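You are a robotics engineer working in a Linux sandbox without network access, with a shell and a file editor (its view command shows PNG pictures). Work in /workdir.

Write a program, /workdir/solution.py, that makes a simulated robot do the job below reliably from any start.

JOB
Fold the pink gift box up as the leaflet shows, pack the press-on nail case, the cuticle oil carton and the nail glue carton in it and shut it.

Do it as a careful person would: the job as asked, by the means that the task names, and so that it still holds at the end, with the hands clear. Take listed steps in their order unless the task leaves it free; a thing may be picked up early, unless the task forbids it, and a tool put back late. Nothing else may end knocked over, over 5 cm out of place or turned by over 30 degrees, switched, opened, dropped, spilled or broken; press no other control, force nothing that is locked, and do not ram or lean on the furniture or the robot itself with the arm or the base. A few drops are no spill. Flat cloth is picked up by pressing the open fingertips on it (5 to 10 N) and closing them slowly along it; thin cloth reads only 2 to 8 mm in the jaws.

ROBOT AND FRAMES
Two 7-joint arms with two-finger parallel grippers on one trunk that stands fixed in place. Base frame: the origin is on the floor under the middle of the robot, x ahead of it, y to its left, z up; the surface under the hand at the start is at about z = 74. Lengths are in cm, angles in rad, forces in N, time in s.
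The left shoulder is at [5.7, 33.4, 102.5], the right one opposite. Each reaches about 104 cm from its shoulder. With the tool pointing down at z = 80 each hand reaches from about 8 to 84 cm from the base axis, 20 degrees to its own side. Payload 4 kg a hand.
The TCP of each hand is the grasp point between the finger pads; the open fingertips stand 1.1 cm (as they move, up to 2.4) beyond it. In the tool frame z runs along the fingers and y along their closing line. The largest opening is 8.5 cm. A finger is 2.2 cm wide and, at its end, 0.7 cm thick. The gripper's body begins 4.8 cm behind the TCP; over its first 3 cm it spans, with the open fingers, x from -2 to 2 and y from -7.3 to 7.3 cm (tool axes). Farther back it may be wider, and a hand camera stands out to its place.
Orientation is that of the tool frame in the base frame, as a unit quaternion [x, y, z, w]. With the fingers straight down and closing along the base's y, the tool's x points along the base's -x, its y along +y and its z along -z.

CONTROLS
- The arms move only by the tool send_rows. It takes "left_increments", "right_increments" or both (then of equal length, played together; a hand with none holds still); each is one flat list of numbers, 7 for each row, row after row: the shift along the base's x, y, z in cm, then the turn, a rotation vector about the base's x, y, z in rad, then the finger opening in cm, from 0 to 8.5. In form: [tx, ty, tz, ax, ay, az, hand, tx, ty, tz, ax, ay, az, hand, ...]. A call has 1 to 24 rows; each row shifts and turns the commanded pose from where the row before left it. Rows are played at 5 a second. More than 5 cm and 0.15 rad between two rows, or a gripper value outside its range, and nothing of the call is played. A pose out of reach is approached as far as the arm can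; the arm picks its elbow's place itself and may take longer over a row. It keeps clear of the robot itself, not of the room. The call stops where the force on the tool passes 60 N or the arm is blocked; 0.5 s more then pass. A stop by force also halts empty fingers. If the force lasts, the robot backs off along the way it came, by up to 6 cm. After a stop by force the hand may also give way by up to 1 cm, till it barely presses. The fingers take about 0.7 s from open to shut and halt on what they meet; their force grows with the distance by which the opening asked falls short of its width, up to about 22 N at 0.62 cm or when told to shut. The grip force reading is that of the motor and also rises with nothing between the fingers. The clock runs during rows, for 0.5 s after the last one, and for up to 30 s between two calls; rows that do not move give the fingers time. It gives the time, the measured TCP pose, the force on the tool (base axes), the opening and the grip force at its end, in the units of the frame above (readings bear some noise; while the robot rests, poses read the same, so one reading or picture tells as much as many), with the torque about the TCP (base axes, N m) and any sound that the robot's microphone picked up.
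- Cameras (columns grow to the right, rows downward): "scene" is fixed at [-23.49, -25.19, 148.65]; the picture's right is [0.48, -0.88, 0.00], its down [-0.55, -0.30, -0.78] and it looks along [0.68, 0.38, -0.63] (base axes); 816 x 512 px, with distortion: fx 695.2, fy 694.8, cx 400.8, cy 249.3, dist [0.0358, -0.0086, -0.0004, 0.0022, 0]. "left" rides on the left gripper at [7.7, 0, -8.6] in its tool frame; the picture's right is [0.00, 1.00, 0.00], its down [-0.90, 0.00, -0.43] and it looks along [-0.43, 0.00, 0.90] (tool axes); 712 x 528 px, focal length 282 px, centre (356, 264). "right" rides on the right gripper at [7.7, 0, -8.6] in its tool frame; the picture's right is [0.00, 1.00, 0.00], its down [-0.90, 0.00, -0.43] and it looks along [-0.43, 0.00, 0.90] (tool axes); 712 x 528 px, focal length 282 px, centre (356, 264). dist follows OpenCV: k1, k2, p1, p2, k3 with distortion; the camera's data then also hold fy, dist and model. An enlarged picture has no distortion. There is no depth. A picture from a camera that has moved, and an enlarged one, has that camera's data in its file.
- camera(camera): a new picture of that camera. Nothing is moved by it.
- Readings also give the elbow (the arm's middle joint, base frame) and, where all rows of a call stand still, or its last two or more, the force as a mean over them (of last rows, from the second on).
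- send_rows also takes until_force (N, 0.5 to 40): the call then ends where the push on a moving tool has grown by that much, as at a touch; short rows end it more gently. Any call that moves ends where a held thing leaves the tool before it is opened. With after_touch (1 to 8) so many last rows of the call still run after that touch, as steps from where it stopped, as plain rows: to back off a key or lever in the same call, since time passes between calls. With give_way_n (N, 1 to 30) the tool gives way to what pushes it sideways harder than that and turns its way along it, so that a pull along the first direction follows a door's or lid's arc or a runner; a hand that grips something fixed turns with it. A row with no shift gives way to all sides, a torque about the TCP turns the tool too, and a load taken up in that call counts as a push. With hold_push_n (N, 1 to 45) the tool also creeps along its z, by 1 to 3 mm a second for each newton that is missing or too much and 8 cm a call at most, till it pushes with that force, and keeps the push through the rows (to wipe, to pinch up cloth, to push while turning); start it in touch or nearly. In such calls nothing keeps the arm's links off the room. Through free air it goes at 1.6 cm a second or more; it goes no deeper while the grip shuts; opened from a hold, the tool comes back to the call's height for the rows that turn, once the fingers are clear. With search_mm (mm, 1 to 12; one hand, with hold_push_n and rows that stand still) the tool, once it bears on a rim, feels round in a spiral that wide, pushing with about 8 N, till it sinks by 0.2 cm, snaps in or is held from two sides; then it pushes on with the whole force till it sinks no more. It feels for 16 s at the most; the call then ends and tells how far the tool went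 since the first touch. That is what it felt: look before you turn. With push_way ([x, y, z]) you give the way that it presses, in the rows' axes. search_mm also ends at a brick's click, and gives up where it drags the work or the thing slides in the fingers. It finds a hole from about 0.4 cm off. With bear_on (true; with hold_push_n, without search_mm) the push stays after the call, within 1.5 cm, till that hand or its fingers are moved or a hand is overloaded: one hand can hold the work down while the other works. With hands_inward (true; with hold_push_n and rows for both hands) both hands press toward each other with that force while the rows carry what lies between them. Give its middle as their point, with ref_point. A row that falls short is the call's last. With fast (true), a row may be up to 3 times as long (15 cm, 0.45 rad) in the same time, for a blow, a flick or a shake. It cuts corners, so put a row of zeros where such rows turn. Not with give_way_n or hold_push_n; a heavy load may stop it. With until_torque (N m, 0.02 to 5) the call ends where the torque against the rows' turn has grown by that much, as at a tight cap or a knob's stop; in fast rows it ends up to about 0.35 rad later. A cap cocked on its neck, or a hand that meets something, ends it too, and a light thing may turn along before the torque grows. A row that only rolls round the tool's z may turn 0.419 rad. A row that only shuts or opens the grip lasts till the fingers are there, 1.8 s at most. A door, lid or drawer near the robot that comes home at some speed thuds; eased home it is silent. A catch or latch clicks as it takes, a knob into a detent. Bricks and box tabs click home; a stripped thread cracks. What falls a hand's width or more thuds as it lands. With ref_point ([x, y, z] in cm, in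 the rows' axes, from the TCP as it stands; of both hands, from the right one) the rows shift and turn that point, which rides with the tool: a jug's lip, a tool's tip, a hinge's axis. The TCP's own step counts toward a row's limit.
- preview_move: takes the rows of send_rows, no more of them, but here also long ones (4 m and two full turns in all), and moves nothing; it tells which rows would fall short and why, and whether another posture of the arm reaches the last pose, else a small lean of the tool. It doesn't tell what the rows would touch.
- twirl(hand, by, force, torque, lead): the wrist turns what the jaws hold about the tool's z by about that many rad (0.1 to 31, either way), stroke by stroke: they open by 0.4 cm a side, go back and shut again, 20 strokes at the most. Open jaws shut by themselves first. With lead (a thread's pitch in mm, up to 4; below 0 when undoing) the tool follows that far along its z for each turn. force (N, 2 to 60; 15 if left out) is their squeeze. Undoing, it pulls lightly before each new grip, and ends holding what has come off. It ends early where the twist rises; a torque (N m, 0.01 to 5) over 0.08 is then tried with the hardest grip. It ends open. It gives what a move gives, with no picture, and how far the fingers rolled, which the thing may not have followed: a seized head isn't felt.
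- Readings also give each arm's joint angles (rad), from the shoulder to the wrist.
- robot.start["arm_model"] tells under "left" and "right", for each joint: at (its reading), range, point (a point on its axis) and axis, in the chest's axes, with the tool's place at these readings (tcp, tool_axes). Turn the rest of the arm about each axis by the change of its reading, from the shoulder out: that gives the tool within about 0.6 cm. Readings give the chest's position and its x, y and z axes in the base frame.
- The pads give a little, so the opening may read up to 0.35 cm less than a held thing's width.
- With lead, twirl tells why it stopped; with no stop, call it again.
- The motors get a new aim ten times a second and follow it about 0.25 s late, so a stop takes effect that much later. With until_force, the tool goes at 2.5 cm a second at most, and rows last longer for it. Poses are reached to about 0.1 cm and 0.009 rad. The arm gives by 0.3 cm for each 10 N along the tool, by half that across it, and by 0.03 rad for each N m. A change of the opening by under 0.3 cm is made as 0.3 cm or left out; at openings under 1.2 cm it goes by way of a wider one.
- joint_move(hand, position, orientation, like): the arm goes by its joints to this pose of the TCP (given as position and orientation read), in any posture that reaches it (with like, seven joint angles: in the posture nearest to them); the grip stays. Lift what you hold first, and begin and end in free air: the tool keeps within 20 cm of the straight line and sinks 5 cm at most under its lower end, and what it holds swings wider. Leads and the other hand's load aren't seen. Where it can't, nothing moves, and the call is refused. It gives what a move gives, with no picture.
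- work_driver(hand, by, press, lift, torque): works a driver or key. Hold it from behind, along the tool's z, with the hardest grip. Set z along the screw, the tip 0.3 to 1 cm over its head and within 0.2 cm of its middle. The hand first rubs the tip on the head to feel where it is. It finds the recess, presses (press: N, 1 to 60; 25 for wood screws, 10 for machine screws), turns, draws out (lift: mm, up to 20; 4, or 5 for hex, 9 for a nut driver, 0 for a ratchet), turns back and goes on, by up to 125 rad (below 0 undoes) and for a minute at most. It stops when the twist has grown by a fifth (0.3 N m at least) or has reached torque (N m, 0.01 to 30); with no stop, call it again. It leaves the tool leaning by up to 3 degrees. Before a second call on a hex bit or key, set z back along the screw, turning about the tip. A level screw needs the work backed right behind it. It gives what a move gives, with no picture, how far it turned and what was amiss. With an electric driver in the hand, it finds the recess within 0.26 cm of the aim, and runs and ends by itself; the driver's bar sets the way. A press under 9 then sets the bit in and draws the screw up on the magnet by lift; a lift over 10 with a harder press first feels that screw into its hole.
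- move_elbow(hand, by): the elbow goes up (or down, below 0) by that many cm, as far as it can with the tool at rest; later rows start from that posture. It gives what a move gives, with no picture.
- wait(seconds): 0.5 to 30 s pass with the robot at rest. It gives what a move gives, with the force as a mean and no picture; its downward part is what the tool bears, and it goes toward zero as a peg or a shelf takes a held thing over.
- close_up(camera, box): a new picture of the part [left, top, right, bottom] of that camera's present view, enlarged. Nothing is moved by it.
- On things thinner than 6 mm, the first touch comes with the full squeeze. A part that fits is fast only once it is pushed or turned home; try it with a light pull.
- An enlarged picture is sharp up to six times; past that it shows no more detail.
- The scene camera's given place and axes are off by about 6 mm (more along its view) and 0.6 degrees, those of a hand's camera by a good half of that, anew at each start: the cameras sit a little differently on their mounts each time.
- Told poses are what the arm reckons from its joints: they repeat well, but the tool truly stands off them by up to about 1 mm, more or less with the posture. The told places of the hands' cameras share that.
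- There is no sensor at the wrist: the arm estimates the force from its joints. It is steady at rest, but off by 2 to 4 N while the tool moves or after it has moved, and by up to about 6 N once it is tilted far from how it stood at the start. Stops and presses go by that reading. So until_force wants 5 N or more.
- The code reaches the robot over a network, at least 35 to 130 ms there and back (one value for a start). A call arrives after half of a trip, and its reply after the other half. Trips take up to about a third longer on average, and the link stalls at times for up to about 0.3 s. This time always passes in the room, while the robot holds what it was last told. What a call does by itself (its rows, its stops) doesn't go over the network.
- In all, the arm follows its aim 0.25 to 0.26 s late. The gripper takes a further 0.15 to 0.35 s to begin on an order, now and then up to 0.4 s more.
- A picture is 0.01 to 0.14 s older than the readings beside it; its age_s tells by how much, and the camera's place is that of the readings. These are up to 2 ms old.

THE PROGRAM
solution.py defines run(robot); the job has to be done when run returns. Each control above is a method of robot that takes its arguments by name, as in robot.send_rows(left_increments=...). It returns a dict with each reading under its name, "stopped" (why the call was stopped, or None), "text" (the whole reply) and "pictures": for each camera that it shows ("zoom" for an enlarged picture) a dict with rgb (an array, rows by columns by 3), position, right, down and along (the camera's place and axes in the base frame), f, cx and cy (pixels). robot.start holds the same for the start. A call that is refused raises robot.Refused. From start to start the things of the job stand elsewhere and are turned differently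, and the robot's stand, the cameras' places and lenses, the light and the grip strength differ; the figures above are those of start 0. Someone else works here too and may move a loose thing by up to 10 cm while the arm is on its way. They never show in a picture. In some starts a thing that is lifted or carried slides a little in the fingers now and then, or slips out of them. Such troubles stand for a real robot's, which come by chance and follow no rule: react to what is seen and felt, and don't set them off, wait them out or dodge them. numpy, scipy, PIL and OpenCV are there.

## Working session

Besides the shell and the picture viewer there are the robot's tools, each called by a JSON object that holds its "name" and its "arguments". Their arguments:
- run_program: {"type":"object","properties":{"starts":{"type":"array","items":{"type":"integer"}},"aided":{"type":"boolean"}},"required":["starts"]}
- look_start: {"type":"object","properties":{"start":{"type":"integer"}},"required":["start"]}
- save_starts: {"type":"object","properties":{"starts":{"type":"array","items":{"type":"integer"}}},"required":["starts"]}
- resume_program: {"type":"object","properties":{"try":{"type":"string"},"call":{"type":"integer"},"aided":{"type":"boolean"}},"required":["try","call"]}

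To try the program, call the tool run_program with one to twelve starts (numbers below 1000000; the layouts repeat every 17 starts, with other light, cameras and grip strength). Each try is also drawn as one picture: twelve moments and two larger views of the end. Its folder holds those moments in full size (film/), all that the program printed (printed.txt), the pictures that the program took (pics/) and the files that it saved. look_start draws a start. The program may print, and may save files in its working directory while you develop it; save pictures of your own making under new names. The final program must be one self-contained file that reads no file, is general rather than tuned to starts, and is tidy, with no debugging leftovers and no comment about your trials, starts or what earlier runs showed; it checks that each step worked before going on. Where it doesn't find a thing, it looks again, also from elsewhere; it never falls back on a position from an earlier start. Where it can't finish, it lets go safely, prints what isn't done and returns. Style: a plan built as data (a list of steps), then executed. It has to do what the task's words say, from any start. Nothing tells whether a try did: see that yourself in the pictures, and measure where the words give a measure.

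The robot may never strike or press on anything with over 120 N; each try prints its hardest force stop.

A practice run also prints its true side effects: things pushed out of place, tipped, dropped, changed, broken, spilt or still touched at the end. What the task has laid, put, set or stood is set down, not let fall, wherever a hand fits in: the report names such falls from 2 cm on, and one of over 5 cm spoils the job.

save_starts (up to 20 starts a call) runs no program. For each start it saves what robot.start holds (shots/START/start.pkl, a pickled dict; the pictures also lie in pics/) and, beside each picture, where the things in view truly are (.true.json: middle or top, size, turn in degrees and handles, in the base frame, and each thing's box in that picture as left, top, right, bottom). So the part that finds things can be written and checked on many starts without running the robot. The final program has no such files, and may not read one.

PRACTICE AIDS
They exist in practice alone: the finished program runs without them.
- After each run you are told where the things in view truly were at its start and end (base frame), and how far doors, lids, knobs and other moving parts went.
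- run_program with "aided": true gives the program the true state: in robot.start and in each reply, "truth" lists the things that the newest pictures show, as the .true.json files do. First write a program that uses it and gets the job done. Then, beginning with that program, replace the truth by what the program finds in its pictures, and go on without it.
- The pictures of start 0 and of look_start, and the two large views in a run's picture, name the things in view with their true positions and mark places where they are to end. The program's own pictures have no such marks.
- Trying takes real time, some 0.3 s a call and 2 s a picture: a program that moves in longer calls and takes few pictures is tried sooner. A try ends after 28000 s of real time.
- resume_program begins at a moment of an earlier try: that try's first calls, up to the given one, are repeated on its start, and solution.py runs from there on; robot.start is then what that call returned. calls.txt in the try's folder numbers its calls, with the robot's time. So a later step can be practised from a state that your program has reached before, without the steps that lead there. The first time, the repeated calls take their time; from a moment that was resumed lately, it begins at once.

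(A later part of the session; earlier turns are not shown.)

{"name": "run_program", "arguments": {"starts": [1], "aided": true}}

```text
start 1: the program ran to its end; ended at 0 s after 6 calls; force stops 0; side effects: none; picture: runs/002_start1/film.png
truly, at the start (base frame, cm): pink gift box middle [52.4, 28.2, 74.1], turned -127.0 degrees; press-on nail case middle [52.6, -1.2, 75.6], turned -96.0 degrees; pink gift box inside top [52.5, 28.1, 74.3], turned -127.0 degrees; cuticle oil carton middle [51.7, -9.2, 75.8], turned 174.0 degrees; nail glue carton middle [50.9, -15.9, 75.6], turned 174.0 degrees; order board middle [51.8, -8.4, 74.4], turned 174.0 degrees; pink gift box right side middle [46.2, 19.9, 74.1], turned to 0.0 degrees (shut 90.0, open 0.0); pink gift box right front ear middle [39.4, 25.1, 74.1], turned to -0.0 degrees (shut 90.0, open 0.0); pink gift box right lid wing middle [59.9, 10.9, 74.1], turned to 0.0 degrees (shut 90.0, open 0.0); pink gift box right back ear middle [52.8, 15.0, 74.1], turned to 0.0 degrees (shut 90.0, open 0.0); pink gift box front wall middle [45.7, 33.2, 74.1], turned to -0.0 degrees (shut 90.0, open 0.0); pink gift box wall top middle [43.7, 34.7, 74.1], turned to -0.0 degrees (shut 90.0, open 0.0); pink gift box inner wall middle [41.8, 36.2, 74.1], turned to -0.0 degrees (shut 90.0, open 0.0); pink gift box back wall middle [59.0, 23.2, 74.1], turned to -0.0 degrees (shut 90.0, open 0.0); pink gift box lid middle [65.3, 18.5, 74.1], turned to -0.0 degrees (shut 90.0, open 0.0); pink gift box lid flap middle [71.1, 14.1, 74.1], turned to 0.0 degrees (shut 90.0, open 0.0)
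truly, at the end (base frame, cm): pink gift box middle [52.4, 28.2, 74.1], turned -127.0 degrees; press-on nail case middle [52.6, -1.2, 75.6], turned -96.0 degrees; pink gift box inside top [52.5, 28.1, 74.3], turned -127.0 degrees; cuticle oil carton middle [51.7, -9.2, 75.8], turned 174.0 degrees; nail glue carton middle [50.9, -15.9, 75.6], turned 174.0 degrees; order board middle [51.8, -8.4, 74.4], turned 174.0 degrees; pink gift box right side middle [46.2, 19.9, 74.1], turned to 0.0 degrees (shut 90.0, open 0.0); pink gift box right front ear middle [39.4, 25.1, 74.1], turned to -0.0 degrees (shut 90.0, open 0.0); pink gift box right lid wing middle [59.9, 10.9, 74.1], turned to 0.0 degrees (shut 90.0, open 0.0); pink gift box right back ear middle [52.8, 15.0, 74.1], turned to 0.0 degrees (shut 90.0, open 0.0); pink gift box front wall middle [45.7, 33.2, 74.1], turned to -0.0 degrees (shut 90.0, open 0.0); pink gift box wall top middle [43.7, 34.7, 74.1], turned to -0.0 degrees (shut 90.0, open 0.0); pink gift box inner wall middle [41.8, 36.2, 74.1], turned to -0.0 degrees (shut 90.0, open 0.0); pink gift box back wall middle [59.0, 23.2, 74.1], turned to -0.0 degrees (shut 90.0, open 0.0); pink gift box lid middle [65.3, 18.5, 74.1], turned to -0.0 degrees (shut 90.0, open 0.0); pink gift box lid flap middle [71.1, 14.1, 74.1], turned to 0.0 degrees (shut 90.0, open 0.0)
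truly, parts that move: pink gift box right side turns from 90 (shut) to 0 (open) degrees: 0 at the start, 0 to 0 on the way, 0 at the end; pink gift box right front ear turns from 90 (shut) to 0 (open) degrees: -0 at the start, -0 to -0 on the way, -0 at the end; pink gift box right lid wing turns from 90 (shut) to 0 (open) degrees: 0 at the start, 0 to 0 on the way, 0 at the end; pink gift box right back ear turns from 90 (shut) to 0 (open) degrees: 0 at the start, 0 to 0 on the way, 0 at the end; pink gift box front wall turns from 90 (shut) to 0 (open) degrees: -0 at the start, -0 to -0 on the way, -0 at the end; pink gift box wall top turns from 90 (shut) to 0 (open) degrees: -0 at the start, -0 to -0 on the way, -0 at the end; pink gift box inner wall turns from 90 (shut) to 0 (open) degrees: -0 at the start, -0 to -0 on the way, -0 at the end; pink gift box back wall turns from 90 (shut) to 0 (open) degrees: -0 at the start, -0 to -0 on the way, -0 at the end
/workdir/runs/002_start1 ['.link', 'solution.py', 'printed.txt', 'pics'] True
['Refused', 'start']
2.32 times; it has an f, cx and cy of its own
```

```bash
cd /workdir; ls runs/002_start1 runs/002_start1/pics; cat runs/002_start1/calls.txt
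```

```text
runs/002_start1:
calls.txt
film
film.png
pics
printed.txt
solution.py

runs/002_start1/pics:
000_left.json
000_left.png
000_right.json
000_right.png
000_scene.json
000_scene.png
001_zoom.json
001_zoom.png
002_zoom.json
002_zoom.png
003_zoom.json
003_zoom.png
004_zoom.json
004_zoom.png
005_zoom.json
005_zoom.png
006_zoom.json
006_zoom.png
1 0.1 s close_up
2 0.2 s close_up
3 0.2 s close_up
4 0.3 s close_up
5 0.4 s close_up
6 0.5 s close_up
```

View /workdir/runs/002_start1/pics/001_zoom.png

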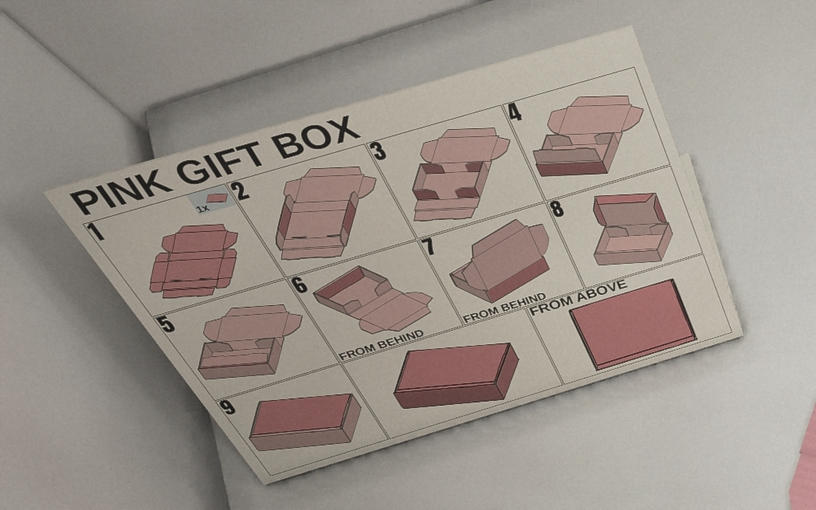

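View /workdir/runs/002_start1/pics/002_zoom.png

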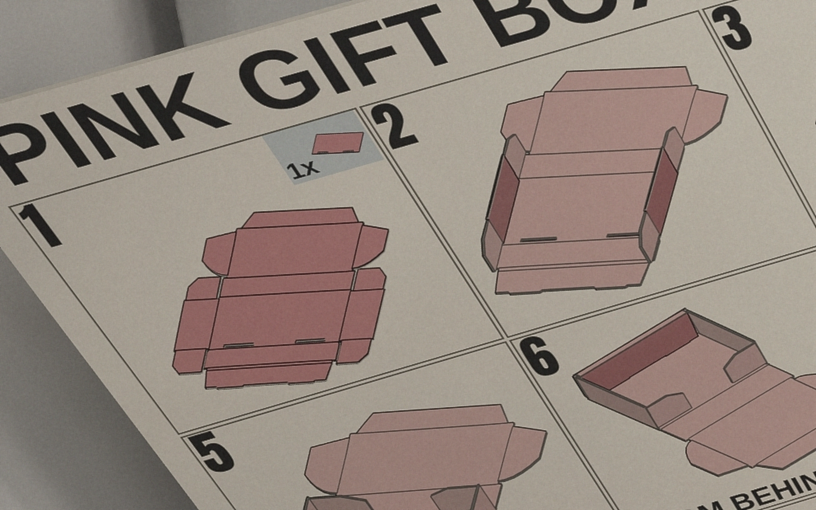

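View /workdir/runs/002_start1/pics/003_zoom.png

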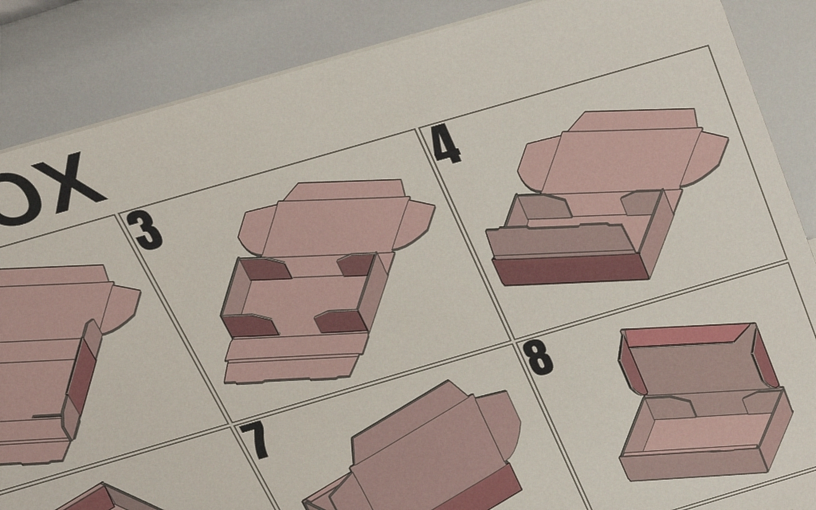

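View /workdir/runs/002_start1/pics/006_zoom.png

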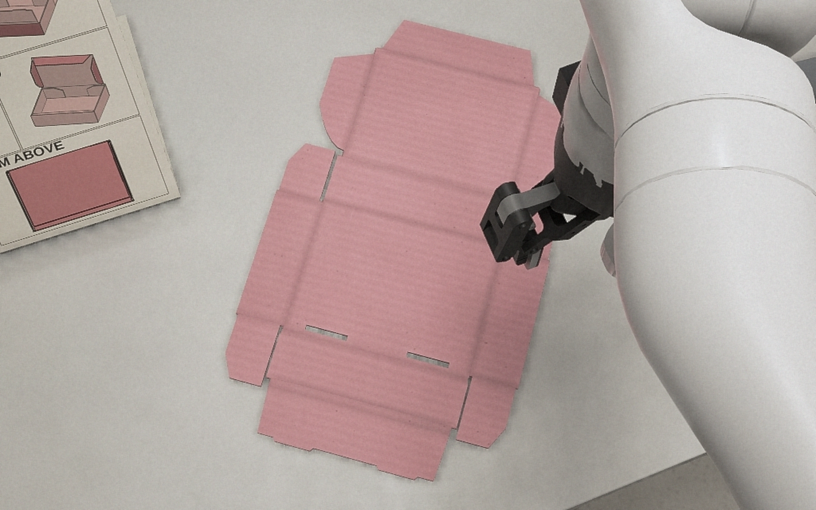

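View /workdir/runs/002_start1/pics/004_zoom.png

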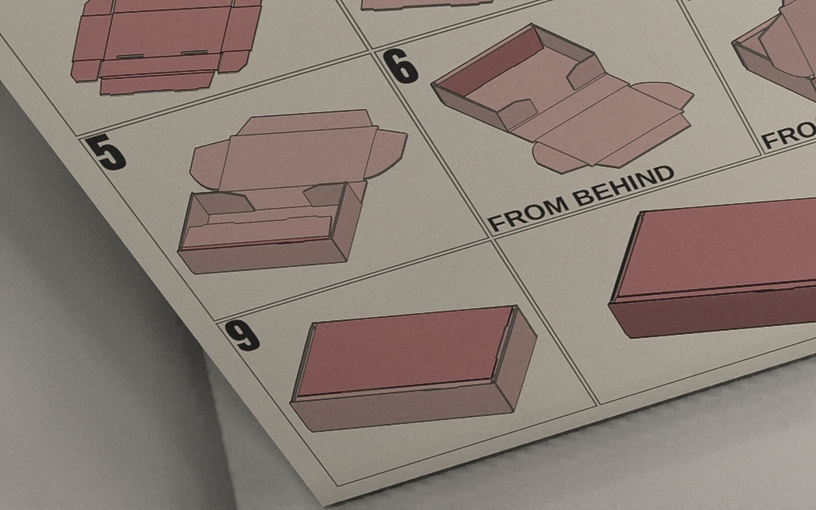

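View /workdir/runs/002_start1/pics/005_zoom.png

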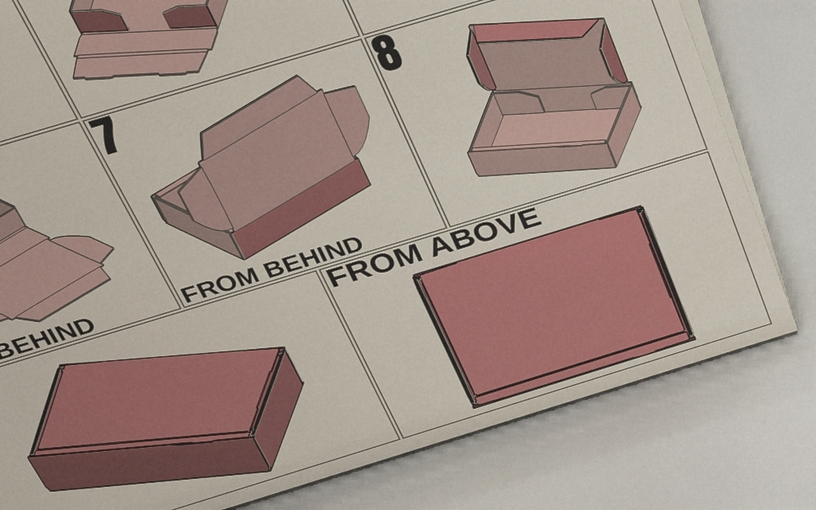

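```bash
cd /workdir; cat > geo.py <<'EOF'
import json,pickle,numpy as np,collections
acc=collections.defaultdict(lambda: collections.defaultdict(list))
for i in range(17):
    d={}
    for c in ['scene','left','right']:
        for t in json.load(open(f'shots/{i}/pics/000_{c}.true.json'))['things']: d[t['name']]=t
    b=d['pink gift box']; 
    a=np.radians(b['yaw']); R=np.array([[np.cos(a),-np.sin(a),0],[np.sin(a),np.cos(a),0],[0,0,1]])
    c=np.array(b['centre']); c[2]=74
    for n,t in d.items():
        if n.startswith('pink'):
            for k in ('centre','pivot','top'):
                if k in t: acc[n][k].append(R.T@(np.array(t[k])-c))
            if 'axis' in t: acc[n]['axis'].append(R.T@np.array(t['axis']))
            if 'handles' in t: acc[n]['handles'].append(R.T@(np.array(t['handles'][0])-c))
    if 'gift box leaflet' in d: print(i,d['gift box leaflet'])
    print(i,[n for n in d if not n.startswith('pink')])
np.set_printoptions(precision=2,suppress=True)
for n in sorted(acc):
    print(n,{k:(np.mean(v,0),len(v)) for k,v in acc[n].items()})
EOF
python3 geo.py
```

```text
0 ['press-on nail case', 'cuticle oil carton', 'nail glue carton', 'order board']
1 ['press-on nail case', 'cuticle oil carton', 'nail glue carton', 'order board']
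2 {'name': 'gift box leaflet', 'centre': [73.0, 54.7, 87.3], 'size': [42.0, 19.3, 26.5], 'yaw': -99.0, 'tilt': 0, 'foot_top_z': [74.0, 100.5], 'box': [640, 268, 712, 371]}
2 ['press-on nail case', 'cuticle oil carton', 'nail glue carton', 'order board', 'gift box leaflet']
3 ['press-on nail case', 'cuticle oil carton', 'nail glue carton', 'order board']
4 ['press-on nail case', 'cuticle oil carton', 'nail glue carton']
5 ['press-on nail case', 'cuticle oil carton', 'nail glue carton', 'order board']
6 {'name': 'gift box leaflet', 'centre': [69.1, 48.2, 87.3], 'size': [42.0, 19.3, 26.5], 'yaw': -96.0, 'tilt': 0, 'foot_top_z': [74.0, 100.5], 'box': [648, 278, 712, 371]}
6 ['press-on nail case', 'cuticle oil carton', 'nail glue carton', 'gift box leaflet', 'order board']
7 ['press-on nail case', 'cuticle oil carton', 'nail glue carton']
8 ['press-on nail case', 'cuticle oil carton', 'nail glue carton', 'order board']
9 ['press-on nail case', 'cuticle oil carton', 'nail glue carton', 'order board']
10 ['press-on nail case', 'cuticle oil carton', 'nail glue carton', 'order board']
11 ['press-on nail case', 'cuticle oil carton', 'nail glue carton']
12 ['press-on nail case', 'cuticle oil carton', 'nail glue carton', 'order board']
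13 ['press-on nail case', 'cuticle oil carton', 'nail glue carton']
14 ['press-on nail case', 'cuticle oil carton', 'nail glue carton', 'order board']
15 ['press-on nail case', 'cuticle oil carton', 'nail glue carton', 'order board']
16 ['press-on nail case', 'cuticle oil carton', 'nail glue carton', 'order board']
pink gift box {'centre': (array([0.  , 0.  , 0.11]), 17)}
pink gift box back wall {'centre': (array([0.01, 8.31, 0.11]), 17), 'pivot': (array([0.01, 6.15, 0.11]), 17), 'axis': (array([ 1., -0.,  0.]), 17)}
pink gift box front wall {'centre': (array([-0.01, -8.33,  0.11]), 14), 'pivot': (array([ 0.01, -6.16,  0.11]), 14), 'axis': (array([-1.,  0.,  0.]), 14)}
pink gift box inner wall {'centre': (array([ -0.02, -13.28,   0.11]), 10), 'pivot': (array([ -0.  , -11.15,   0.11]), 10), 'axis': (array([-1., -0.,  0.]), 10), 'handles': (array([  0.01, -14.59,   0.11]), 10)}
pink gift box inside {'top': (array([0.  , 0.16, 0.3 ]), 17)}
pink gift box left back ear {'centre': (array([-10.29,   8.24,   0.11]), 15), 'pivot': (array([-10.37,   5.81,   0.11]), 15), 'axis': (array([ 1., -0.,  0.]), 15), 'handles': (array([-9.41, 10.06,  0.11]), 15)}
pink gift box left front ear {'centre': (array([-10.29,  -8.54,   0.11]), 14), 'pivot': (array([-10.37,  -5.82,   0.11]), 14), 'axis': (array([-1., -0.,  0.]), 14), 'handles': (array([ -9.41, -10.63,   0.1 ]), 14)}
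pink gift box left lid wing {'centre': (array([-9.28, 16.39,  0.1 ]), 12), 'pivot': (array([-7.69, 16.12,  0.1 ]), 12), 'axis': (array([0., 1., 0.]), 12), 'handles': (array([-10.4 ,  17.35,   0.1 ]), 12)}
pink gift box left side {'centre': (array([-10.31,  -0.01,   0.11]), 16), 'pivot': (array([-8.14, -0.  ,  0.11]), 16), 'axis': (array([0., 1., 0.]), 16)}
pink gift box lid {'centre': (array([ 0.03, 16.12,  0.11]), 13), 'pivot': (array([ 0.02, 10.43,  0.11]), 13), 'axis': (array([ 1., -0.,  0.]), 13)}
pink gift box lid flap {'centre': (array([ 0.02, 23.44,  0.1 ]), 8), 'pivot': (array([-0.01, 21.72,  0.1 ]), 8), 'axis': (array([ 1., -0.,  0.]), 8), 'handles': (array([ 0.01, 24.44,  0.1 ]), 8)}
pink gift box right back ear {'centre': (array([10.3 ,  8.24,  0.11]), 14), 'pivot': (array([10.39,  5.8 ,  0.11]), 14), 'axis': (array([ 1., -0.,  0.]), 14), 'handles': (array([ 9.89, 10.06,  0.11]), 14)}
pink gift box right front ear {'centre': (array([10.33, -8.49,  0.12]), 6), 'pivot': (array([10.41, -5.79,  0.12]), 6), 'axis': (array([-1., -0.,  0.]), 6), 'handles': (array([  9.92, -10.6 ,   0.12]), 6)}
pink gift box right lid wing {'centre': (array([ 9.3 , 16.37,  0.1 ]), 10), 'pivot': (array([ 7.72, 16.11,  0.1 ]), 10), 'axis': (array([-0., -1.,  0.]), 10), 'handles': (array([10.42, 17.33,  0.1 ]), 10)}
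pink gift box right side {'centre': (array([10.34, -0.02,  0.11]), 13), 'pivot': (array([ 8.15, -0.02,  0.11]), 13), 'axis': (array([-0., -1.,  0.]), 13)}
pink gift box wall top {'centre': (array([  0.01, -10.83,   0.11]), 10), 'pivot': (array([  0.01, -10.46,   0.11]), 10), 'axis': (array([-1., -0.,  0.]), 10)}
```

```bash
cd /workdir; cat > dev.py <<'EOF'
import numpy as np, math, pickle, time
from scipy.spatial.transform import Rotation as Rot
np.set_printoptions(precision=2, suppress=True, linewidth=160)
def unit(v):
    v=np.array(v,float); return v/np.linalg.norm(v)
def frame(z,y):
    z=unit(z); y=np.array(y,float); y=unit(y-z*(y@z)); return np.column_stack([np.cross(y,z),y,z])
def rz(deg): return Rot.from_euler('z',deg,degrees=True).as_matrix()
DOWN=frame([0,0,-1],[0,1,0])
class Rig:
    def __init__(s,robot):
        s.r=robot; s.last=robot.start; s.cmd={}; s.grip={}
        for h in ('left','right'):
            s.cmd[h]=s.meas(h); s.grip[h]=min(8.5,max(0,robot.start[h+'_grip_width']))
    def meas(s,h):
        return np.array(s.last[h+'_position'],float), Rot.from_quat(s.last[h+'_orientation']).as_matrix()
    def go(s,left=None,right=None,step=4.0,turn=0.14,**kw):
        T={h:v for h,v in (('left',left),('right',right)) if v is not None}
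        n=1
        for h,(p,R,g) in T.items():
            p0,R0=s.cmd[h]
            n=max(n,math.ceil(np.linalg.norm(p-p0)/step),math.ceil(Rot.from_matrix(R@R0.T).magnitude()/turn))
        rows={}
        for h,(p,R,g) in T.items():
            p0,R0=s.cmd[h]
            rows[h]=list((np.array(p)-p0)/n)+list(Rot.from_matrix(R@R0.T).as_rotvec()/n)+[g]
            s.cmd[h]=(np.array(p,float),R); s.grip[h]=g
        while n>0:
            k=min(n,24); n-=k
            s.last=s.r.send_rows(**{h+'_increments':[float(x) for x in r*k] for h,r in rows.items()},**kw)
        return s.last
EOF
cat > solution.py <<'EOF'
import sys; sys.path.insert(0,'/workdir')
from dev import *
def run(robot):
    g=Rig(robot)
    t0=time.time()
    b=[t for t in robot.start['truth'] if t['name']=='pink gift box'][0]
    c=np.array(b['centre']); c[2]=74; B=rz(b['yaw'])
    R=B@frame([0,0.43,-0.9],[-1,0,0])   # camera tilted more
    R=B@frame([0,-0.43,-0.9],[-1,0,0])  # camera straight down
    cam=np.array([7.7,0,-8.6])
    r=g.go(left=(c+B@[0,5,26]-R@cam,R,8.5))
    print(r['text'], r.keys(), r['pictures'].keys(), time.time()-t0)
    r=robot.camera(camera='left'); print(r['text'], r.keys(), time.time()-t0)
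    for y in (-10,0,10,20):
        r=g.go(left=(c+B@[0,y,17]-R@cam,R,8.5))
        print(r['left_position'], g.cmd['left'][0], time.time()-t0)
        robot.close_up(camera='left',box=[106,79,606,449])
    # look at right fingers with left camera
    Rr=DOWN
    pr=np.array([45,-8,92.])
    Rl=frame([0,-0.9,-0.43],[1,0,0])
    print(Rl@[-0.43,0,0.9])
    Rl=frame([0,-0.9,0.43],[1,0,0])
    print(Rl@[-0.43,0,0.9])
    Rl=frame([0,-0.9,-0.43],[-1,0,0])
    print(Rl@[-0.43,0,0.9])
EOF
```

```text
(no output)
```

{"name": "run_program", "arguments": {"starts": [3], "aided": true}}

```text
start 3: the program ran to its end; ended at 7 s after 10 calls; force stops 0; side effects: none; picture: runs/003_start3/film.png
truly, at the start (base frame, cm): pink gift box middle [42.5, 17.4, 74.1], turned -95.0 degrees; press-on nail case middle [48.3, -4.4, 75.6], turned -107.0 degrees; pink gift box inside top [42.7, 17.4, 74.3], turned -95.0 degrees; cuticle oil carton middle [46.0, -12.1, 75.8], turned 163.0 degrees; nail glue carton middle [44.0, -18.6, 75.6], turned 163.0 degrees; pink gift box left back ear middle [51.7, 26.9, 74.1], turned to 0.0 degrees (shut 90.0, open 0.0); pink gift box left side middle [43.5, 27.7, 74.1], turned to 0.0 degrees (shut 90.0, open 0.0); pink gift box back wall middle [50.8, 16.6, 74.1], turned to -0.0 degrees (shut 90.0, open 0.0); pink gift box left lid wing middle [59.7, 25.1, 74.1], turned to 0.0 degrees (shut 90.0, open 0.0); order board middle [46.2, -11.3, 74.4], turned 163.0 degrees; pink gift box left front ear middle [35.0, 28.5, 74.1], turned to -0.0 degrees (shut 90.0, open 0.0); pink gift box lid middle [58.6, 15.9, 74.1], turned to -0.0 degrees (shut 90.0, open 0.0); pink gift box front wall middle [34.2, 18.2, 74.1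], turned to -0.0 degrees (shut 90.0, open 0.0); pink gift box wall top middle [31.7, 18.4, 74.1], turned to -0.0 degrees (shut 90.0, open 0.0); pink gift box inner wall middle [29.3, 18.7, 74.1], turned to -0.0 degrees (shut 90.0, open 0.0); pink gift box right back ear middle [49.7, 6.4, 74.1], turned to 0.0 degrees (shut 90.0, open 0.0)
truly, at the end (base frame, cm): pink gift box middle [42.5, 17.4, 74.1], turned -95.0 degrees; press-on nail case middle [48.3, -4.4, 75.6], turned -107.0 degrees; pink gift box inside top [42.7, 17.4, 74.3], turned -95.0 degrees; cuticle oil carton middle [46.0, -12.1, 75.8], turned 163.0 degrees; nail glue carton middle [44.0, -18.6, 75.6], turned 163.0 degrees; pink gift box lid flap middle [65.9, 15.2, 74.1], turned to 0.0 degrees (shut 90.0, open 0.0); pink gift box lid middle [58.6, 15.9, 74.1], turned to -0.0 degrees (shut 90.0, open 0.0); pink gift box left lid wing middle [59.7, 25.1, 74.1], turned to 0.0 degrees (shut 90.0, open 0.0); pink gift box right lid wing middle [57.9, 6.6, 74.1], turned to 0.0 degrees (shut 90.0, open 0.0); pink gift box back wall middle [50.8, 16.6, 74.1], turned to -0.0 degrees (shut 90.0, open 0.0); pink gift box left back ear middle [51.7, 26.9, 74.1], turned to 0.0 degrees (shut 90.0, open 0.0); pink gift box right back ear middle [49.7, 6.4, 74.1], turned to 0.0 degrees (shut 90.0, open 0.0); pink gift box left side middle [43.5, 27.7, 74.1], turned to 0.0 degrees (shut 90.0, open 0.0); pink gift box right side middle [41.5, 7.1, 74.1], turned to 0.0 degrees (shut 90.0, open 0.0); order board middle [46.2, -11.3, 74.4], turned 163.0 degrees; pink gift box front wall middle [34.2, 18.2, 74.1], turned to -0.0 degrees (shut 90.0, open 0.0)
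truly, parts that move: pink gift box left back ear turns from 90 (shut) to 0 (open) degrees: 0 at the start, 0 to 0 on the way, 0 at the end; pink gift box left side turns from 90 (shut) to 0 (open) degrees: 0 at the start, 0 to 0 on the way, 0 at the end; pink gift box back wall turns from 90 (shut) to 0 (open) degrees: -0 at the start, -0 to -0 on the way, -0 at the end; pink gift box left lid wing turns from 90 (shut) to 0 (open) degrees: 0 at the start, 0 to 0 on the way, 0 at the end; pink gift box left front ear turns from 90 (shut) to 0 (open) degrees: -0 at the start, -0 to -0 on the way, -0 at the end; pink gift box lid turns from 90 (shut) to 0 (open) degrees: -0 at the start, -0 to -0 on the way, -0 at the end; pink gift box front wall turns from 90 (shut) to 0 (open) degrees: -0 at the start, -0 to -0 on the way, -0 at the end; pink gift box wall top turns from 90 (shut) to 0 (open) degrees: -0 at the start, -0 to -0 on the way, -0 at the end
t: 1.4
left_position: [50.68, 16.71, 88.93]
left_orientation: [0.042, 0.974, 0.011, -0.221]
left_wrist_force: [-1.1, -1.0, 1.2]
left_moment: [-0.01, -0.31, 0.0]
left_grip_width: 8.53
left_grip_force: 0.0
left_joint angles: [0.017, 0.953, -0.63, 1.117, 0.318, 1.618, 2.646]
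left_elbow: [40.1, 33.11, 127.21]
right_position: [51.36, -17.62, 101.92]
right_orientation: [0.0, 1.0, 0.0, 0.0]
right_wrist_force: [-0.5, 0.4, 0.1]
right_moment: [0.06, 0.18, 0.09]
right_grip_width: 8.53
right_grip_force: 0.1
right_joint angles: [-0.148, 0.55, -0.805, 1.375, 0.394, 1.381, 2.485]
right_elbow: [27.18, -36.9, 138.61]
left joints allow a turn about the tool's z of: [0.873, -6.283]
chest position: [0.0, -0.0, 102.49]
chest axes: [[1.0, -0.0001, 0.0], [0.0001, 1.0, 0.0], [0.0, 0.0, 1.0]] dict_keys(['stopped', 'text', 't', 'left_position', 'left_orientation', 'left_wrist_force', 'left_moment', 'left_grip_width', 'left_grip_force', 'left_joint angles', 'left_elbow', 'right_position', 'right_orientation', 'right_wrist_force', 'right_moment', 'right_grip_width', 'right_grip_force', 'right_joint angles', 'right_elbow', "left joints allow a turn about the tool's z of", 'chest position', 'chest axes', 'truth', 'pictures']) dict_keys([]) 0.5631310939788818
taken dict_keys(['stopped', 'text', 'taken', 'truth', 'pictures']) 1.0943028926849365
[35.74, 18.04, 79.95] [35.77 17.99 79.92] 1.6719245910644531
[45.73, 17.12, 79.92] [45.73 17.12 79.92] 2.602109909057617
[55.58, 16.17, 79.91] [55.69 16.25 79.92] 3.553001642227173
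[63.73, 15.57, 79.95] [65.65 15.37 79.92] 4.820215463638306
[ 0. -1.  0.]
[ 0.   -0.63  0.78]
[ 0.   -0.63 -0.78]
```

View /workdir/runs/003_start3/film.png

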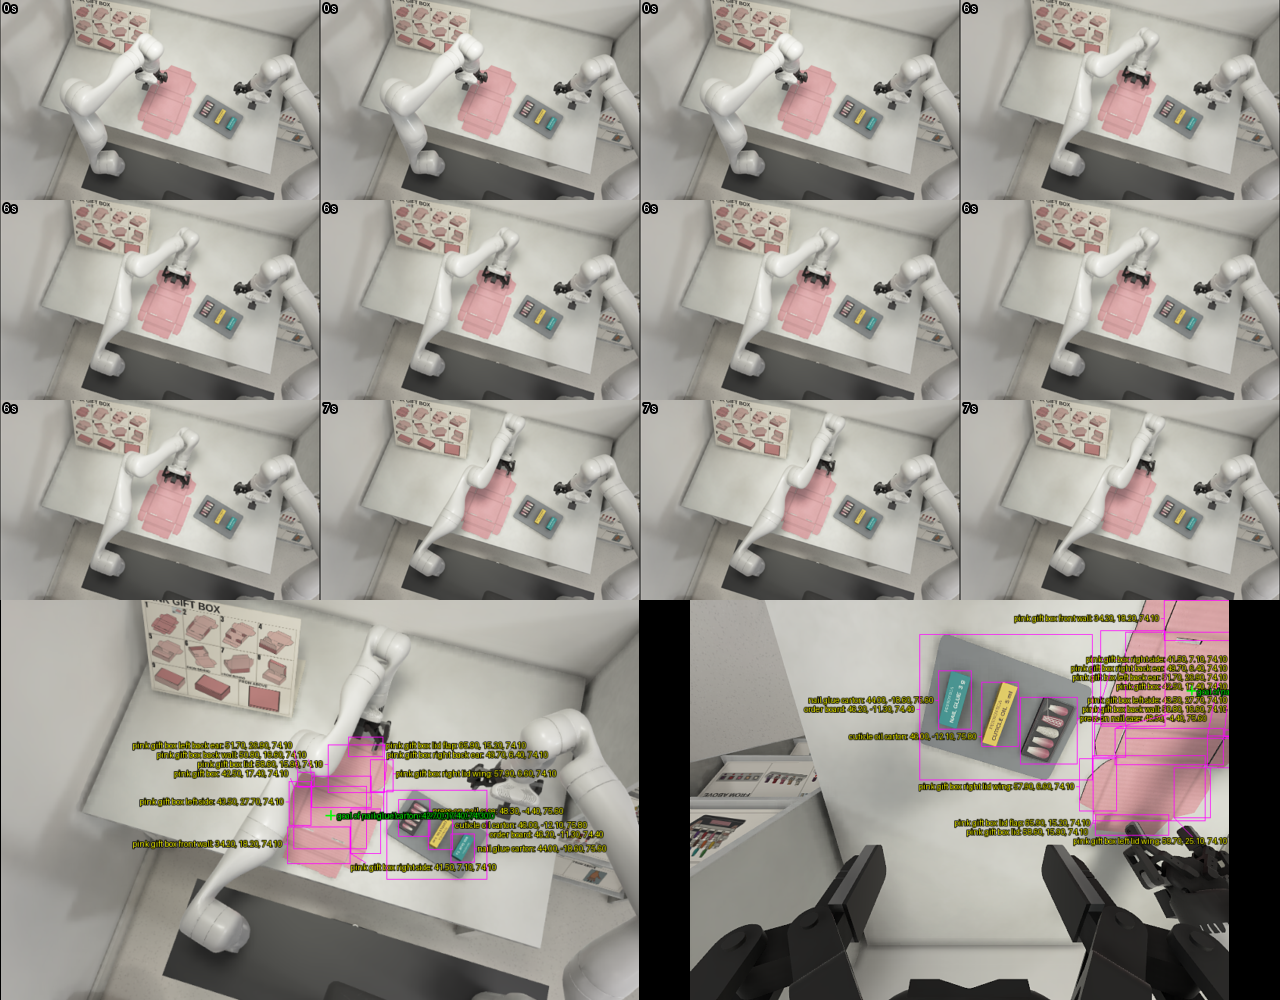

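```bash
cd /workdir; ls runs/003_start3/pics runs/003_start3/film; cat > sheet.py <<'EOF'
import sys
from PIL import Image
def sheet(files,out,cols=2,w=None):
    ims=[Image.open(f).convert('RGB') for f in files]
    w=w or ims[0].width
    ims=[i.resize((w,int(i.height*w/i.width))) for i in ims]
    h=max(i.height for i in ims)
    W=Image.new('RGB',(w*cols,h*((len(ims)+cols-1)//cols)))
    for k,i in enumerate(ims): W.paste(i,((k%cols)*w,(k//cols)*h))
    W.save(out)
if __name__=='__main__':
    sheet(sys.argv[3:],'/workdir/pics/s.png',int(sys.argv[1]),int(sys.argv[2]) or None)
EOF
python3 sheet.py 2 0 runs/003_start3/pics/*zoom.png
```

```text
runs/003_start3/film:
00_0s.png
01_0s.png
02_0s.png
03_6s.png
04_6s.png
05_6s.png
06_6s.png
07_6s.png
08_6s.png
09_7s.png
10_7s.png
11_7s.png

runs/003_start3/pics:
000_left.json
000_left.png
000_right.json
000_right.png
000_scene.json
000_scene.png
002_left.json
002_left.png
004_zoom.json
004_zoom.png
006_zoom.json
006_zoom.png
009_zoom.json
009_zoom.png
011_zoom.json
011_zoom.png
```

View /workdir/pics/s.png

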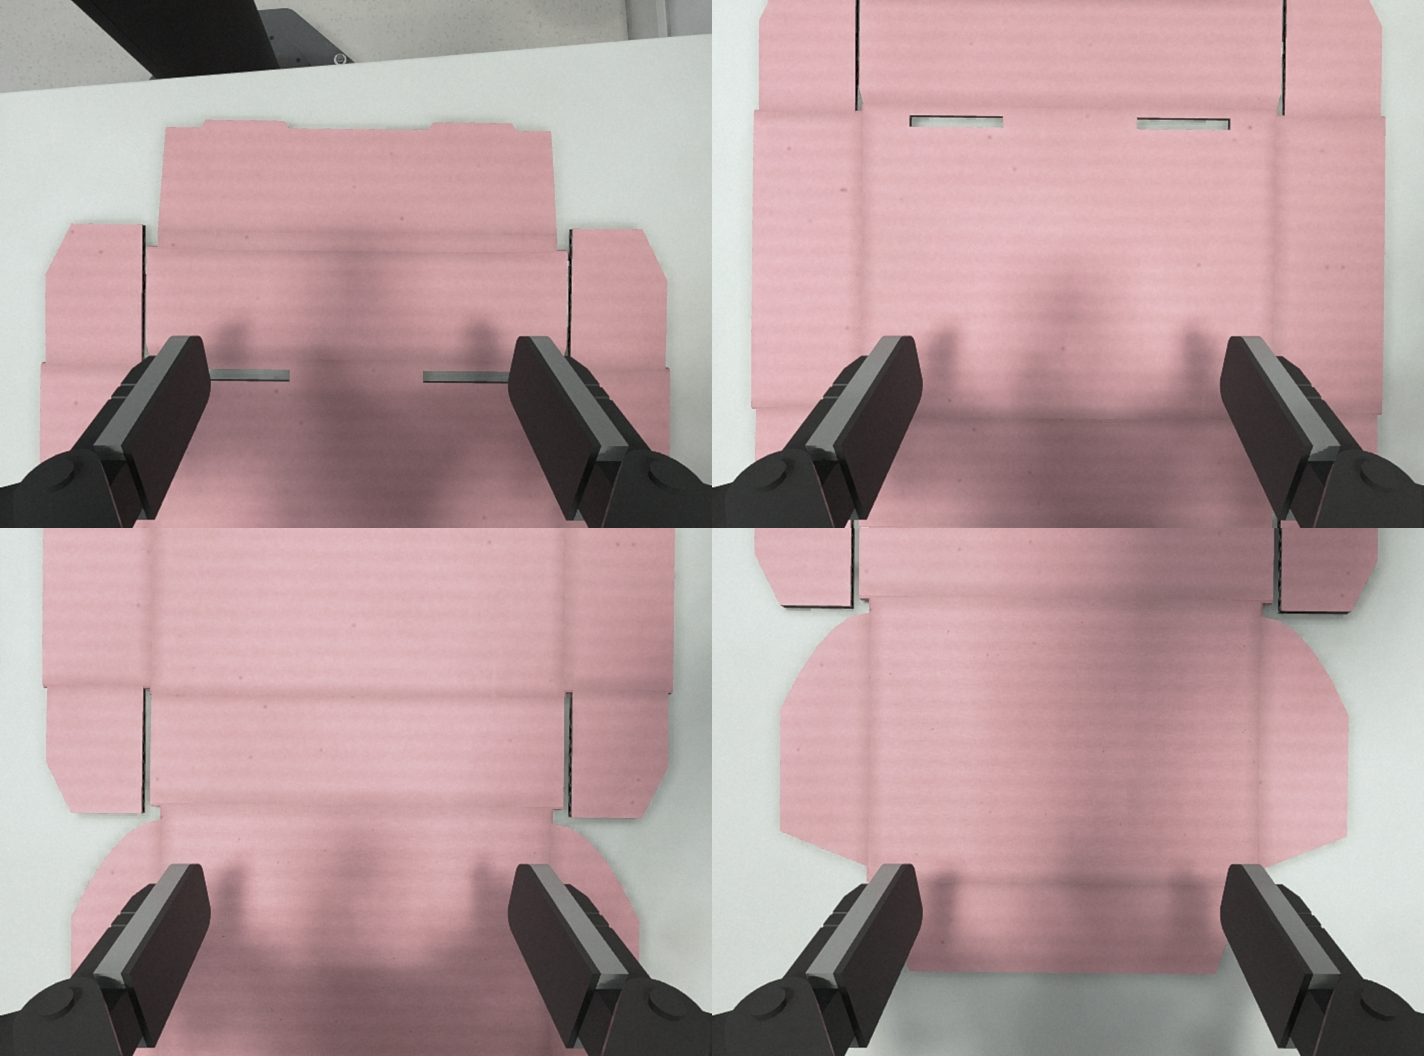

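```bash
cd /workdir; cat > rect.py <<'EOF'
import json,numpy as np,cv2
from dev import *
c=np.array([42.5,17.4,74]);B=rz(-95)
S=40
outs=[]
for n,yr in (('004',(-17,-3)),('006',(-8,6)),('009',(2,14)),('011',(10,26))):
    J=json.load(open(f'runs/003_start3/pics/{n}_zoom.json')); im=cv2.imread(f'runs/003_start3/pics/{n}_zoom.png')
    hsv=im.astype(float); m=((hsv[...,2]-hsv[...,1])/(hsv[...,2]+hsv[...,1]+1))
    m=cv2.GaussianBlur(m,(0,0),0.7)>0.055
    cs,_=cv2.findContours(m.astype(np.uint8),cv2.RETR_LIST,cv2.CHAIN_APPROX_NONE)
    print(n)
    for k in cs:
        if len(k)<100: continue
        a=cv2.approxPolyDP(k,1.5,True)[:,0,:].astype(float)+0.5
        d=np.array(J['along'])+np.outer((a[:,0]-J['cx'])/J['f'],J['right'])+np.outer((a[:,1]-J['cy'])/J['f'],J['down'])
        P=np.array(J['position'])+d*((74.25-J['position'][2])/d[:,2])[:,None]
        Q=(P-c)@B
        print('  ',' '.join(f'({q[0]:.2f},{q[1]:.2f})' for q in Q))
EOF
python3 rect.py
cat > solution.py <<'EOF'
import sys; sys.path.insert(0,'/workdir')
from dev import *
def run(robot):
    g=Rig(robot)
    cam=np.array([7.7,0,-8.6])
    Rl=frame([0,-0.9,-0.43],[1,0,0])
    pr=np.array([42,-12,88.])
    r=g.go(left=(pr+[0,24,2]-Rl@cam,Rl,8.5), right=(pr,DOWN,8.5))
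    print(r['text'])
    for R in (DOWN, rz(90)@DOWN):
        for w in (8.5,4,0):
            g.go(right=(pr,R,w)); r=g.go(right=(pr,R,w)); r=robot.wait(seconds=1.0)
            print(w,r['right_position'],r['right_orientation'],r['right_grip_width'],r['right_joint angles'])
            robot.close_up(camera='left',box=[356-135,264-120,356+135,264+80])
    robot.camera(camera='left')
    robot.camera(camera='right')
    # touch the table with shut fingers
    p=np.array([60,-25,80.])
    g.go(right=(p,DOWN,0))
    r=g.go(right=(p-[0,0,5],DOWN,0),step=0.25,until_force=6); print(r['text'])
    for i in range(6):
        r=robot.send_rows(right_increments=[0,0,-0.1*(i>0),0,0,0,0]+[0,0,0,0,0,0,0]*2); print(r['right_position'],r['right_wrist_force'])
    for i in range(6):
        r=robot.send_rows(right_increments=[0,0,0.15*(i>0),0,0,0,0]+[0,0,0,0,0,0,0]*2); print(r['right_position'],r['right_wrist_force'])
EOF
```

```text
004
   (-2.83,-5.50) (-2.95,-5.67) (-6.43,-5.63) (-6.56,-5.46) (-6.43,-5.17) (-2.91,-5.20)
   (6.20,-5.60) (6.08,-5.73) (2.82,-5.69) (2.73,-5.61) (2.73,-5.28) (3.03,-5.19) (5.99,-5.23)
   (12.88,-9.68) (12.88,-6.05) (13.08,-5.88) (13.12,-4.80) (13.08,-1.74) (11.75,-2.33) (9.37,-5.56) (8.87,-5.97) (8.79,-6.77) (8.67,-6.64) (8.58,-6.23) (8.41,-6.18) (7.66,-7.06) (6.96,-7.07) (6.75,-6.94) (7.20,-6.02) (8.04,-4.76) (8.08,-4.51) (8.33,-4.26) (8.41,-3.93) (8.54,-3.93) (8.87,-3.34) (8.83,-3.26) (8.99,-3.17) (9.08,-2.92) (8.95,-2.71) (9.12,-2.67) (9.16,-2.80) (9.20,-2.63) (9.37,-2.50) (9.20,-2.09) (9.24,-1.71) (9.12,-1.58) (9.12,-1.42) (8.95,-1.29) (8.91,-0.91) (8.65,-0.50) (8.36,0.38) (8.40,0.51) (9.07,0.55) (8.95,-0.20) (9.28,-0.79) (9.20,-1.00) (9.41,-1.12) (9.37,-1.58) (9.45,-1.42) (9.57,-1.58) (9.49,-1.71) (9.62,-1.71) (9.57,-1.42) (9.78,-1.37) (9.74,-1.21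) (9.91,-1.21) (9.99,-0.87) (10.16,-0.91) (10.33,-1.21) (10.32,-0.83) (10.12,-0.49) (10.16,-0.24) (9.95,0.38) (9.78,0.59) (9.78,0.93) (-10.40,0.90) (-10.69,0.19) (-10.73,-0.57) (-10.89,-0.65) (-10.98,-1.15) (-10.68,-0.86) (-10.30,-1.45) (-10.09,-1.49) (-9.68,-0.65) (-9.72,-0.44) (-9.51,-0.19) (-9.64,-0.02) (-9.47,0.02) (-9.47,0.19) (-9.64,0.53) (-9.56,0.61) (-9.22,0.61) (-8.88,0.48) (-9.13,-0.44) (-9.26,-0.52) (-9.55,-1.28) (-9.55,-1.61) (-9.67,-1.74) (-9.92,-2.58) (-9.58,-2.96) (-9.04,-3.92) (-8.99,-3.79) (-8.91,-3.83) (-8.95,-4.04) (-8.40,-4.80) (-8.40,-4.92) (-8.28,-4.96) (-8.23,-5.17) (-7.10,-6.97) (-7.35,-7.10) (-8.06,-7.10) (-8.69,-6.35) (-8.77,-6.35) (-8.90,-6.60) (-8.98,-6.26) (-9.78,-5.64) (-12.27,-2.41) (-13.11,-2.04) (-13.20,-2.21) (-13.18,-5.73) (-13.01,-5.85) (-13.04,-9.50) (-12.02,-11.55) (-9.09,-11.58) (-9.09,-11.20) (-8.97,-11.12) (-9.09,-11.00) (-9.01,-10.62) (-8.93,-10.58) (-8.84,-10.70) (-8.51,-10.70) (-8.42,-10.78) (-8.20,-15.38) (-8.07,-15.68) (-6.77,-15.67) (-6.48,-16.00) (-3.63,-16.04) (-3.26,-15.99) (-3.01,-15.70) (2.76,-15.76) (3.01,-16.05) (6.22,-16.08) (6.47,-15.79) (7.85,-15.79) (7.97,-15.12) (8.21,-10.90) (8.67,-10.82) (8.71,-9.73) (8.80,-9.73) (8.84,-10.11) (8.80,-11.53) (8.88,-11.70) (11.80,-11.73)
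006
   (10.49,8.36) (10.53,8.57) (10.36,8.86) (10.19,9.40) (10.23,9.53) (9.98,10.27) (9.86,10.40) (9.77,10.85) (8.94,10.89) (8.98,10.60) (9.27,10.31) (9.23,10.23) (9.15,10.31) (9.07,10.19) (8.98,10.23) (8.94,9.94) (9.19,9.48) (9.15,9.36) (9.44,9.32) (9.40,9.07) (9.24,9.19) (9.11,9.11) (9.40,9.02) (9.49,8.90) (9.61,8.98) (9.74,8.82) (9.57,8.77) (9.66,8.57) (9.86,8.90) (10.15,9.07)
   (-11.03,8.26) (-10.74,9.06) (-10.41,9.60) (-10.45,9.85) (-10.20,9.97) (-10.12,9.89) (-10.16,9.76) (-10.12,9.85) (-10.03,9.76) (-9.99,10.06) (-9.78,9.97) (-9.82,9.85) (-9.53,9.89) (-9.70,9.85) (-10.12,10.26) (-9.91,10.31) (-9.87,10.18) (-9.58,10.10) (-9.83,10.35) (-9.70,10.43) (-9.53,10.22) (-9.49,10.31) (-9.66,10.39) (-9.45,10.56) (-8.91,10.52) (-8.83,10.85) (-10.33,10.84) (-10.49,10.35) (-10.45,10.01) (-10.66,9.76)
   (-2.84,-6.08) (-2.96,-6.17) (-6.63,-6.13) (-6.71,-5.80) (-6.63,-5.67) (-2.92,-5.71) (-2.84,-5.79)
   (6.58,-6.14) (6.50,-6.22) (3.08,-6.23) (2.71,-6.11) (2.71,-5.82) (2.79,-5.73) (6.50,-5.76)
   (12.52,-11.00) (12.89,-10.21) (12.88,-6.54) (13.08,-6.41) (13.16,5.87) (12.95,6.00) (12.94,8.16) (11.86,7.74) (10.46,5.87) (10.17,5.62) (10.17,5.49) (9.30,4.36) (8.59,3.82) (8.34,3.78) (7.64,2.95) (7.01,2.94) (6.80,3.15) (9.37,7.49) (9.07,8.32) (9.03,8.77) (8.86,8.90) (8.90,9.19) (8.70,9.35) (8.74,9.44) (8.36,10.35) (8.40,10.48) (8.65,10.52) (8.61,10.89) (-8.54,10.85) (-8.54,10.23) (-8.66,10.18) (-8.78,10.31) (-9.32,8.93) (-9.32,8.73) (-9.66,8.14) (-9.57,8.06) (-9.78,7.39) (-7.23,3.32) (-7.19,3.03) (-7.31,2.91) (-8.02,2.95) (-8.73,3.78) (-8.94,3.82) (-9.48,4.19) (-12.19,7.60) (-12.78,7.84) (-12.86,7.80) (-12.86,6.22) (-13.07,6.10) (-13.17,-6.23) (-13.01,-6.32) (-13.04,-10.03) (-12.54,-11.11) (-9.04,-11.10) (-8.95,-10.73) (-8.87,-11.10)
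009
   (-10.83,18.66) (-10.75,18.66) (-10.71,18.95) (-10.46,19.29) (-10.37,19.91) (-10.17,20.33) (-10.08,20.79) (-10.29,20.71)
   (13.14,-1.18) (13.17,5.42) (13.00,5.51) (12.99,8.64) (11.98,10.64) (9.02,10.68) (8.93,10.56) (9.02,10.22) (8.93,10.10) (8.95,5.63) (8.82,5.50) (8.65,5.79) (8.68,10.30) (8.26,10.51) (8.26,10.93) (8.39,11.06) (8.89,11.14) (9.60,11.56) (10.47,12.48) (11.26,13.69) (11.93,14.99) (11.96,17.45) (11.88,17.49) (9.38,14.23) (8.72,13.73) (8.51,13.73) (7.76,12.85) (7.13,12.85) (6.96,13.06) (7.13,13.31) (7.26,13.31) (7.17,13.43) (7.75,14.31) (7.96,14.85) (9.46,17.32) (9.37,17.86) (9.25,18.07) (9.29,18.28) (9.08,18.61) (9.12,18.86) (8.91,19.07) (8.99,19.19) (8.78,19.40) (8.49,20.36) (8.57,20.44) (9.16,20.49) (9.24,20.40) (9.16,19.82) (9.28,19.53) (9.12,19.44) (9.28,19.40) (9.29,19.19) (9.45,19.11) (9.45,18.94) (9.54,19.03) (9.70,18.94) (9.66,19.24) (9.49,19.40) (9.70,19.61) (9.87,19.11) (10.08,19.32) (10.24,19.28) (10.25,19.07) (10.45,18.78) (10.58,18.36) (10.66,18.36) (9.91,20.82) (-9.66,20.79) (-9.66,20.66) (-9.46,20.46) (-8.79,20.46) (-8.70,20.17) (-8.87,19.83) (-8.79,19.67) (-8.95,19.58) (-8.87,19.42) (-9.04,19.33) (-9.12,18.96) (-8.95,18.91) (-9.16,18.83) (-9.20,18.66) (-9.33,18.66) (-9.33,18.33) (-9.58,17.91) (-9.70,17.33) (-9.45,17.08) (-9.45,16.95) (-9.41,17.08) (-9.33,17.04) (-9.29,16.66) (-8.57,15.54) (-8.41,15.54) (-8.49,15.41) (-7.03,12.95) (-7.19,12.82) (-7.86,12.82) (-8.03,12.91) (-8.57,13.66) (-9.12,13.91) (-9.66,14.37) (-11.62,16.87) (-11.71,16.82) (-11.71,15.11) (-10.95,13.61) (-10.20,12.49) (-9.45,11.69) (-8.78,11.28) (-8.11,11.07) (-8.11,10.61) (-8.49,10.53) (-8.57,10.27) (-8.57,6.05) (-8.73,5.68) (-8.90,5.76) (-8.90,10.36) (-8.78,10.52) (-8.90,10.65) (-8.90,10.82) (-11.83,10.85) (-12.91,8.76) (-12.91,5.75) (-13.12,5.58) (-13.20,-1.24)
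011
   (-8.90,7.00) (-8.90,7.54) (-8.82,7.63) (-8.90,7.79) (-8.87,10.50) (-11.79,10.45) (-12.91,8.33) (-12.91,6.99)
   (12.00,14.66) (12.01,19.59) (8.50,21.05) (8.37,21.18) (8.37,21.76) (8.24,21.76) (7.66,21.05) (7.03,21.05) (6.78,21.22) (6.91,21.30) (7.12,21.89) (7.41,22.18) (7.78,22.89) (7.74,22.98) (8.24,23.73) (8.16,23.82) (7.95,23.61) (7.91,23.73) (8.16,23.94) (8.37,23.98) (8.37,24.11) (8.24,23.98) (8.08,24.07) (8.16,24.23) (8.03,24.28) (7.91,24.61) (7.87,24.53) (7.99,24.40) (7.91,24.36) (7.66,24.57) (7.74,24.48) (7.53,24.15) (7.57,24.69) (7.41,24.78) (7.53,24.65) (7.41,24.53) (7.24,24.65) (7.28,24.82) (7.20,24.90) (6.99,24.78) (6.90,24.90) (7.07,25.07) (6.95,25.15) (7.07,25.20) (7.20,24.99) (7.20,25.20) (7.28,25.24) (7.37,25.07) (7.37,25.24) (7.24,25.24) (7.20,25.36) (7.45,25.45) (7.32,25.41) (7.32,25.53) (7.24,25.49) (7.16,25.66) (7.07,25.57) (7.20,25.28) (6.99,25.28) (6.90,25.11) (6.70,25.20) (6.57,25.49) (-6.15,25.60) (-6.61,24.34) (-6.78,24.13) (-6.61,23.75) (-6.69,23.54) (-6.48,23.37) (-6.69,23.33) (-6.73,23.46) (-6.99,23.54) (-6.82,23.29) (-7.03,23.33) (-6.86,23.21) (-6.86,23.08) (-7.11,23.00) (-7.11,22.79) (-6.98,22.79) (-6.98,22.95) (-6.82,22.66) (-7.19,22.66) (-7.11,22.49) (-7.23,22.20) (-7.19,22.37) (-6.98,22.37) (-7.11,22.12) (-7.23,22.08) (-7.19,21.87) (-7.15,22.03) (-7.02,22.03) (-6.94,21.87) (-7.19,21.70) (-7.44,21.78) (-7.27,21.66) (-7.10,21.15) (-7.36,21.03) (-7.98,21.03) (-8.28,21.15) (-11.41,19.93) (-11.66,19.68) (-11.68,14.71) (-10.97,13.25) (-9.96,11.79) (-9.54,11.33) (-8.87,10.88) (-8.12,10.63) (-8.16,10.25) (-8.53,10.08) (-8.61,7.00) (8.71,7.03) (8.71,9.90) (8.29,10.15) (8.29,10.49) (8.50,10.61) (8.91,10.66) (9.71,11.16) (10.46,11.95) (11.21,13.08)
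   (13.04,7.04) (13.04,8.12) (11.92,10.24) (9.04,10.32) (8.96,10.16) (8.96,7.03)
```

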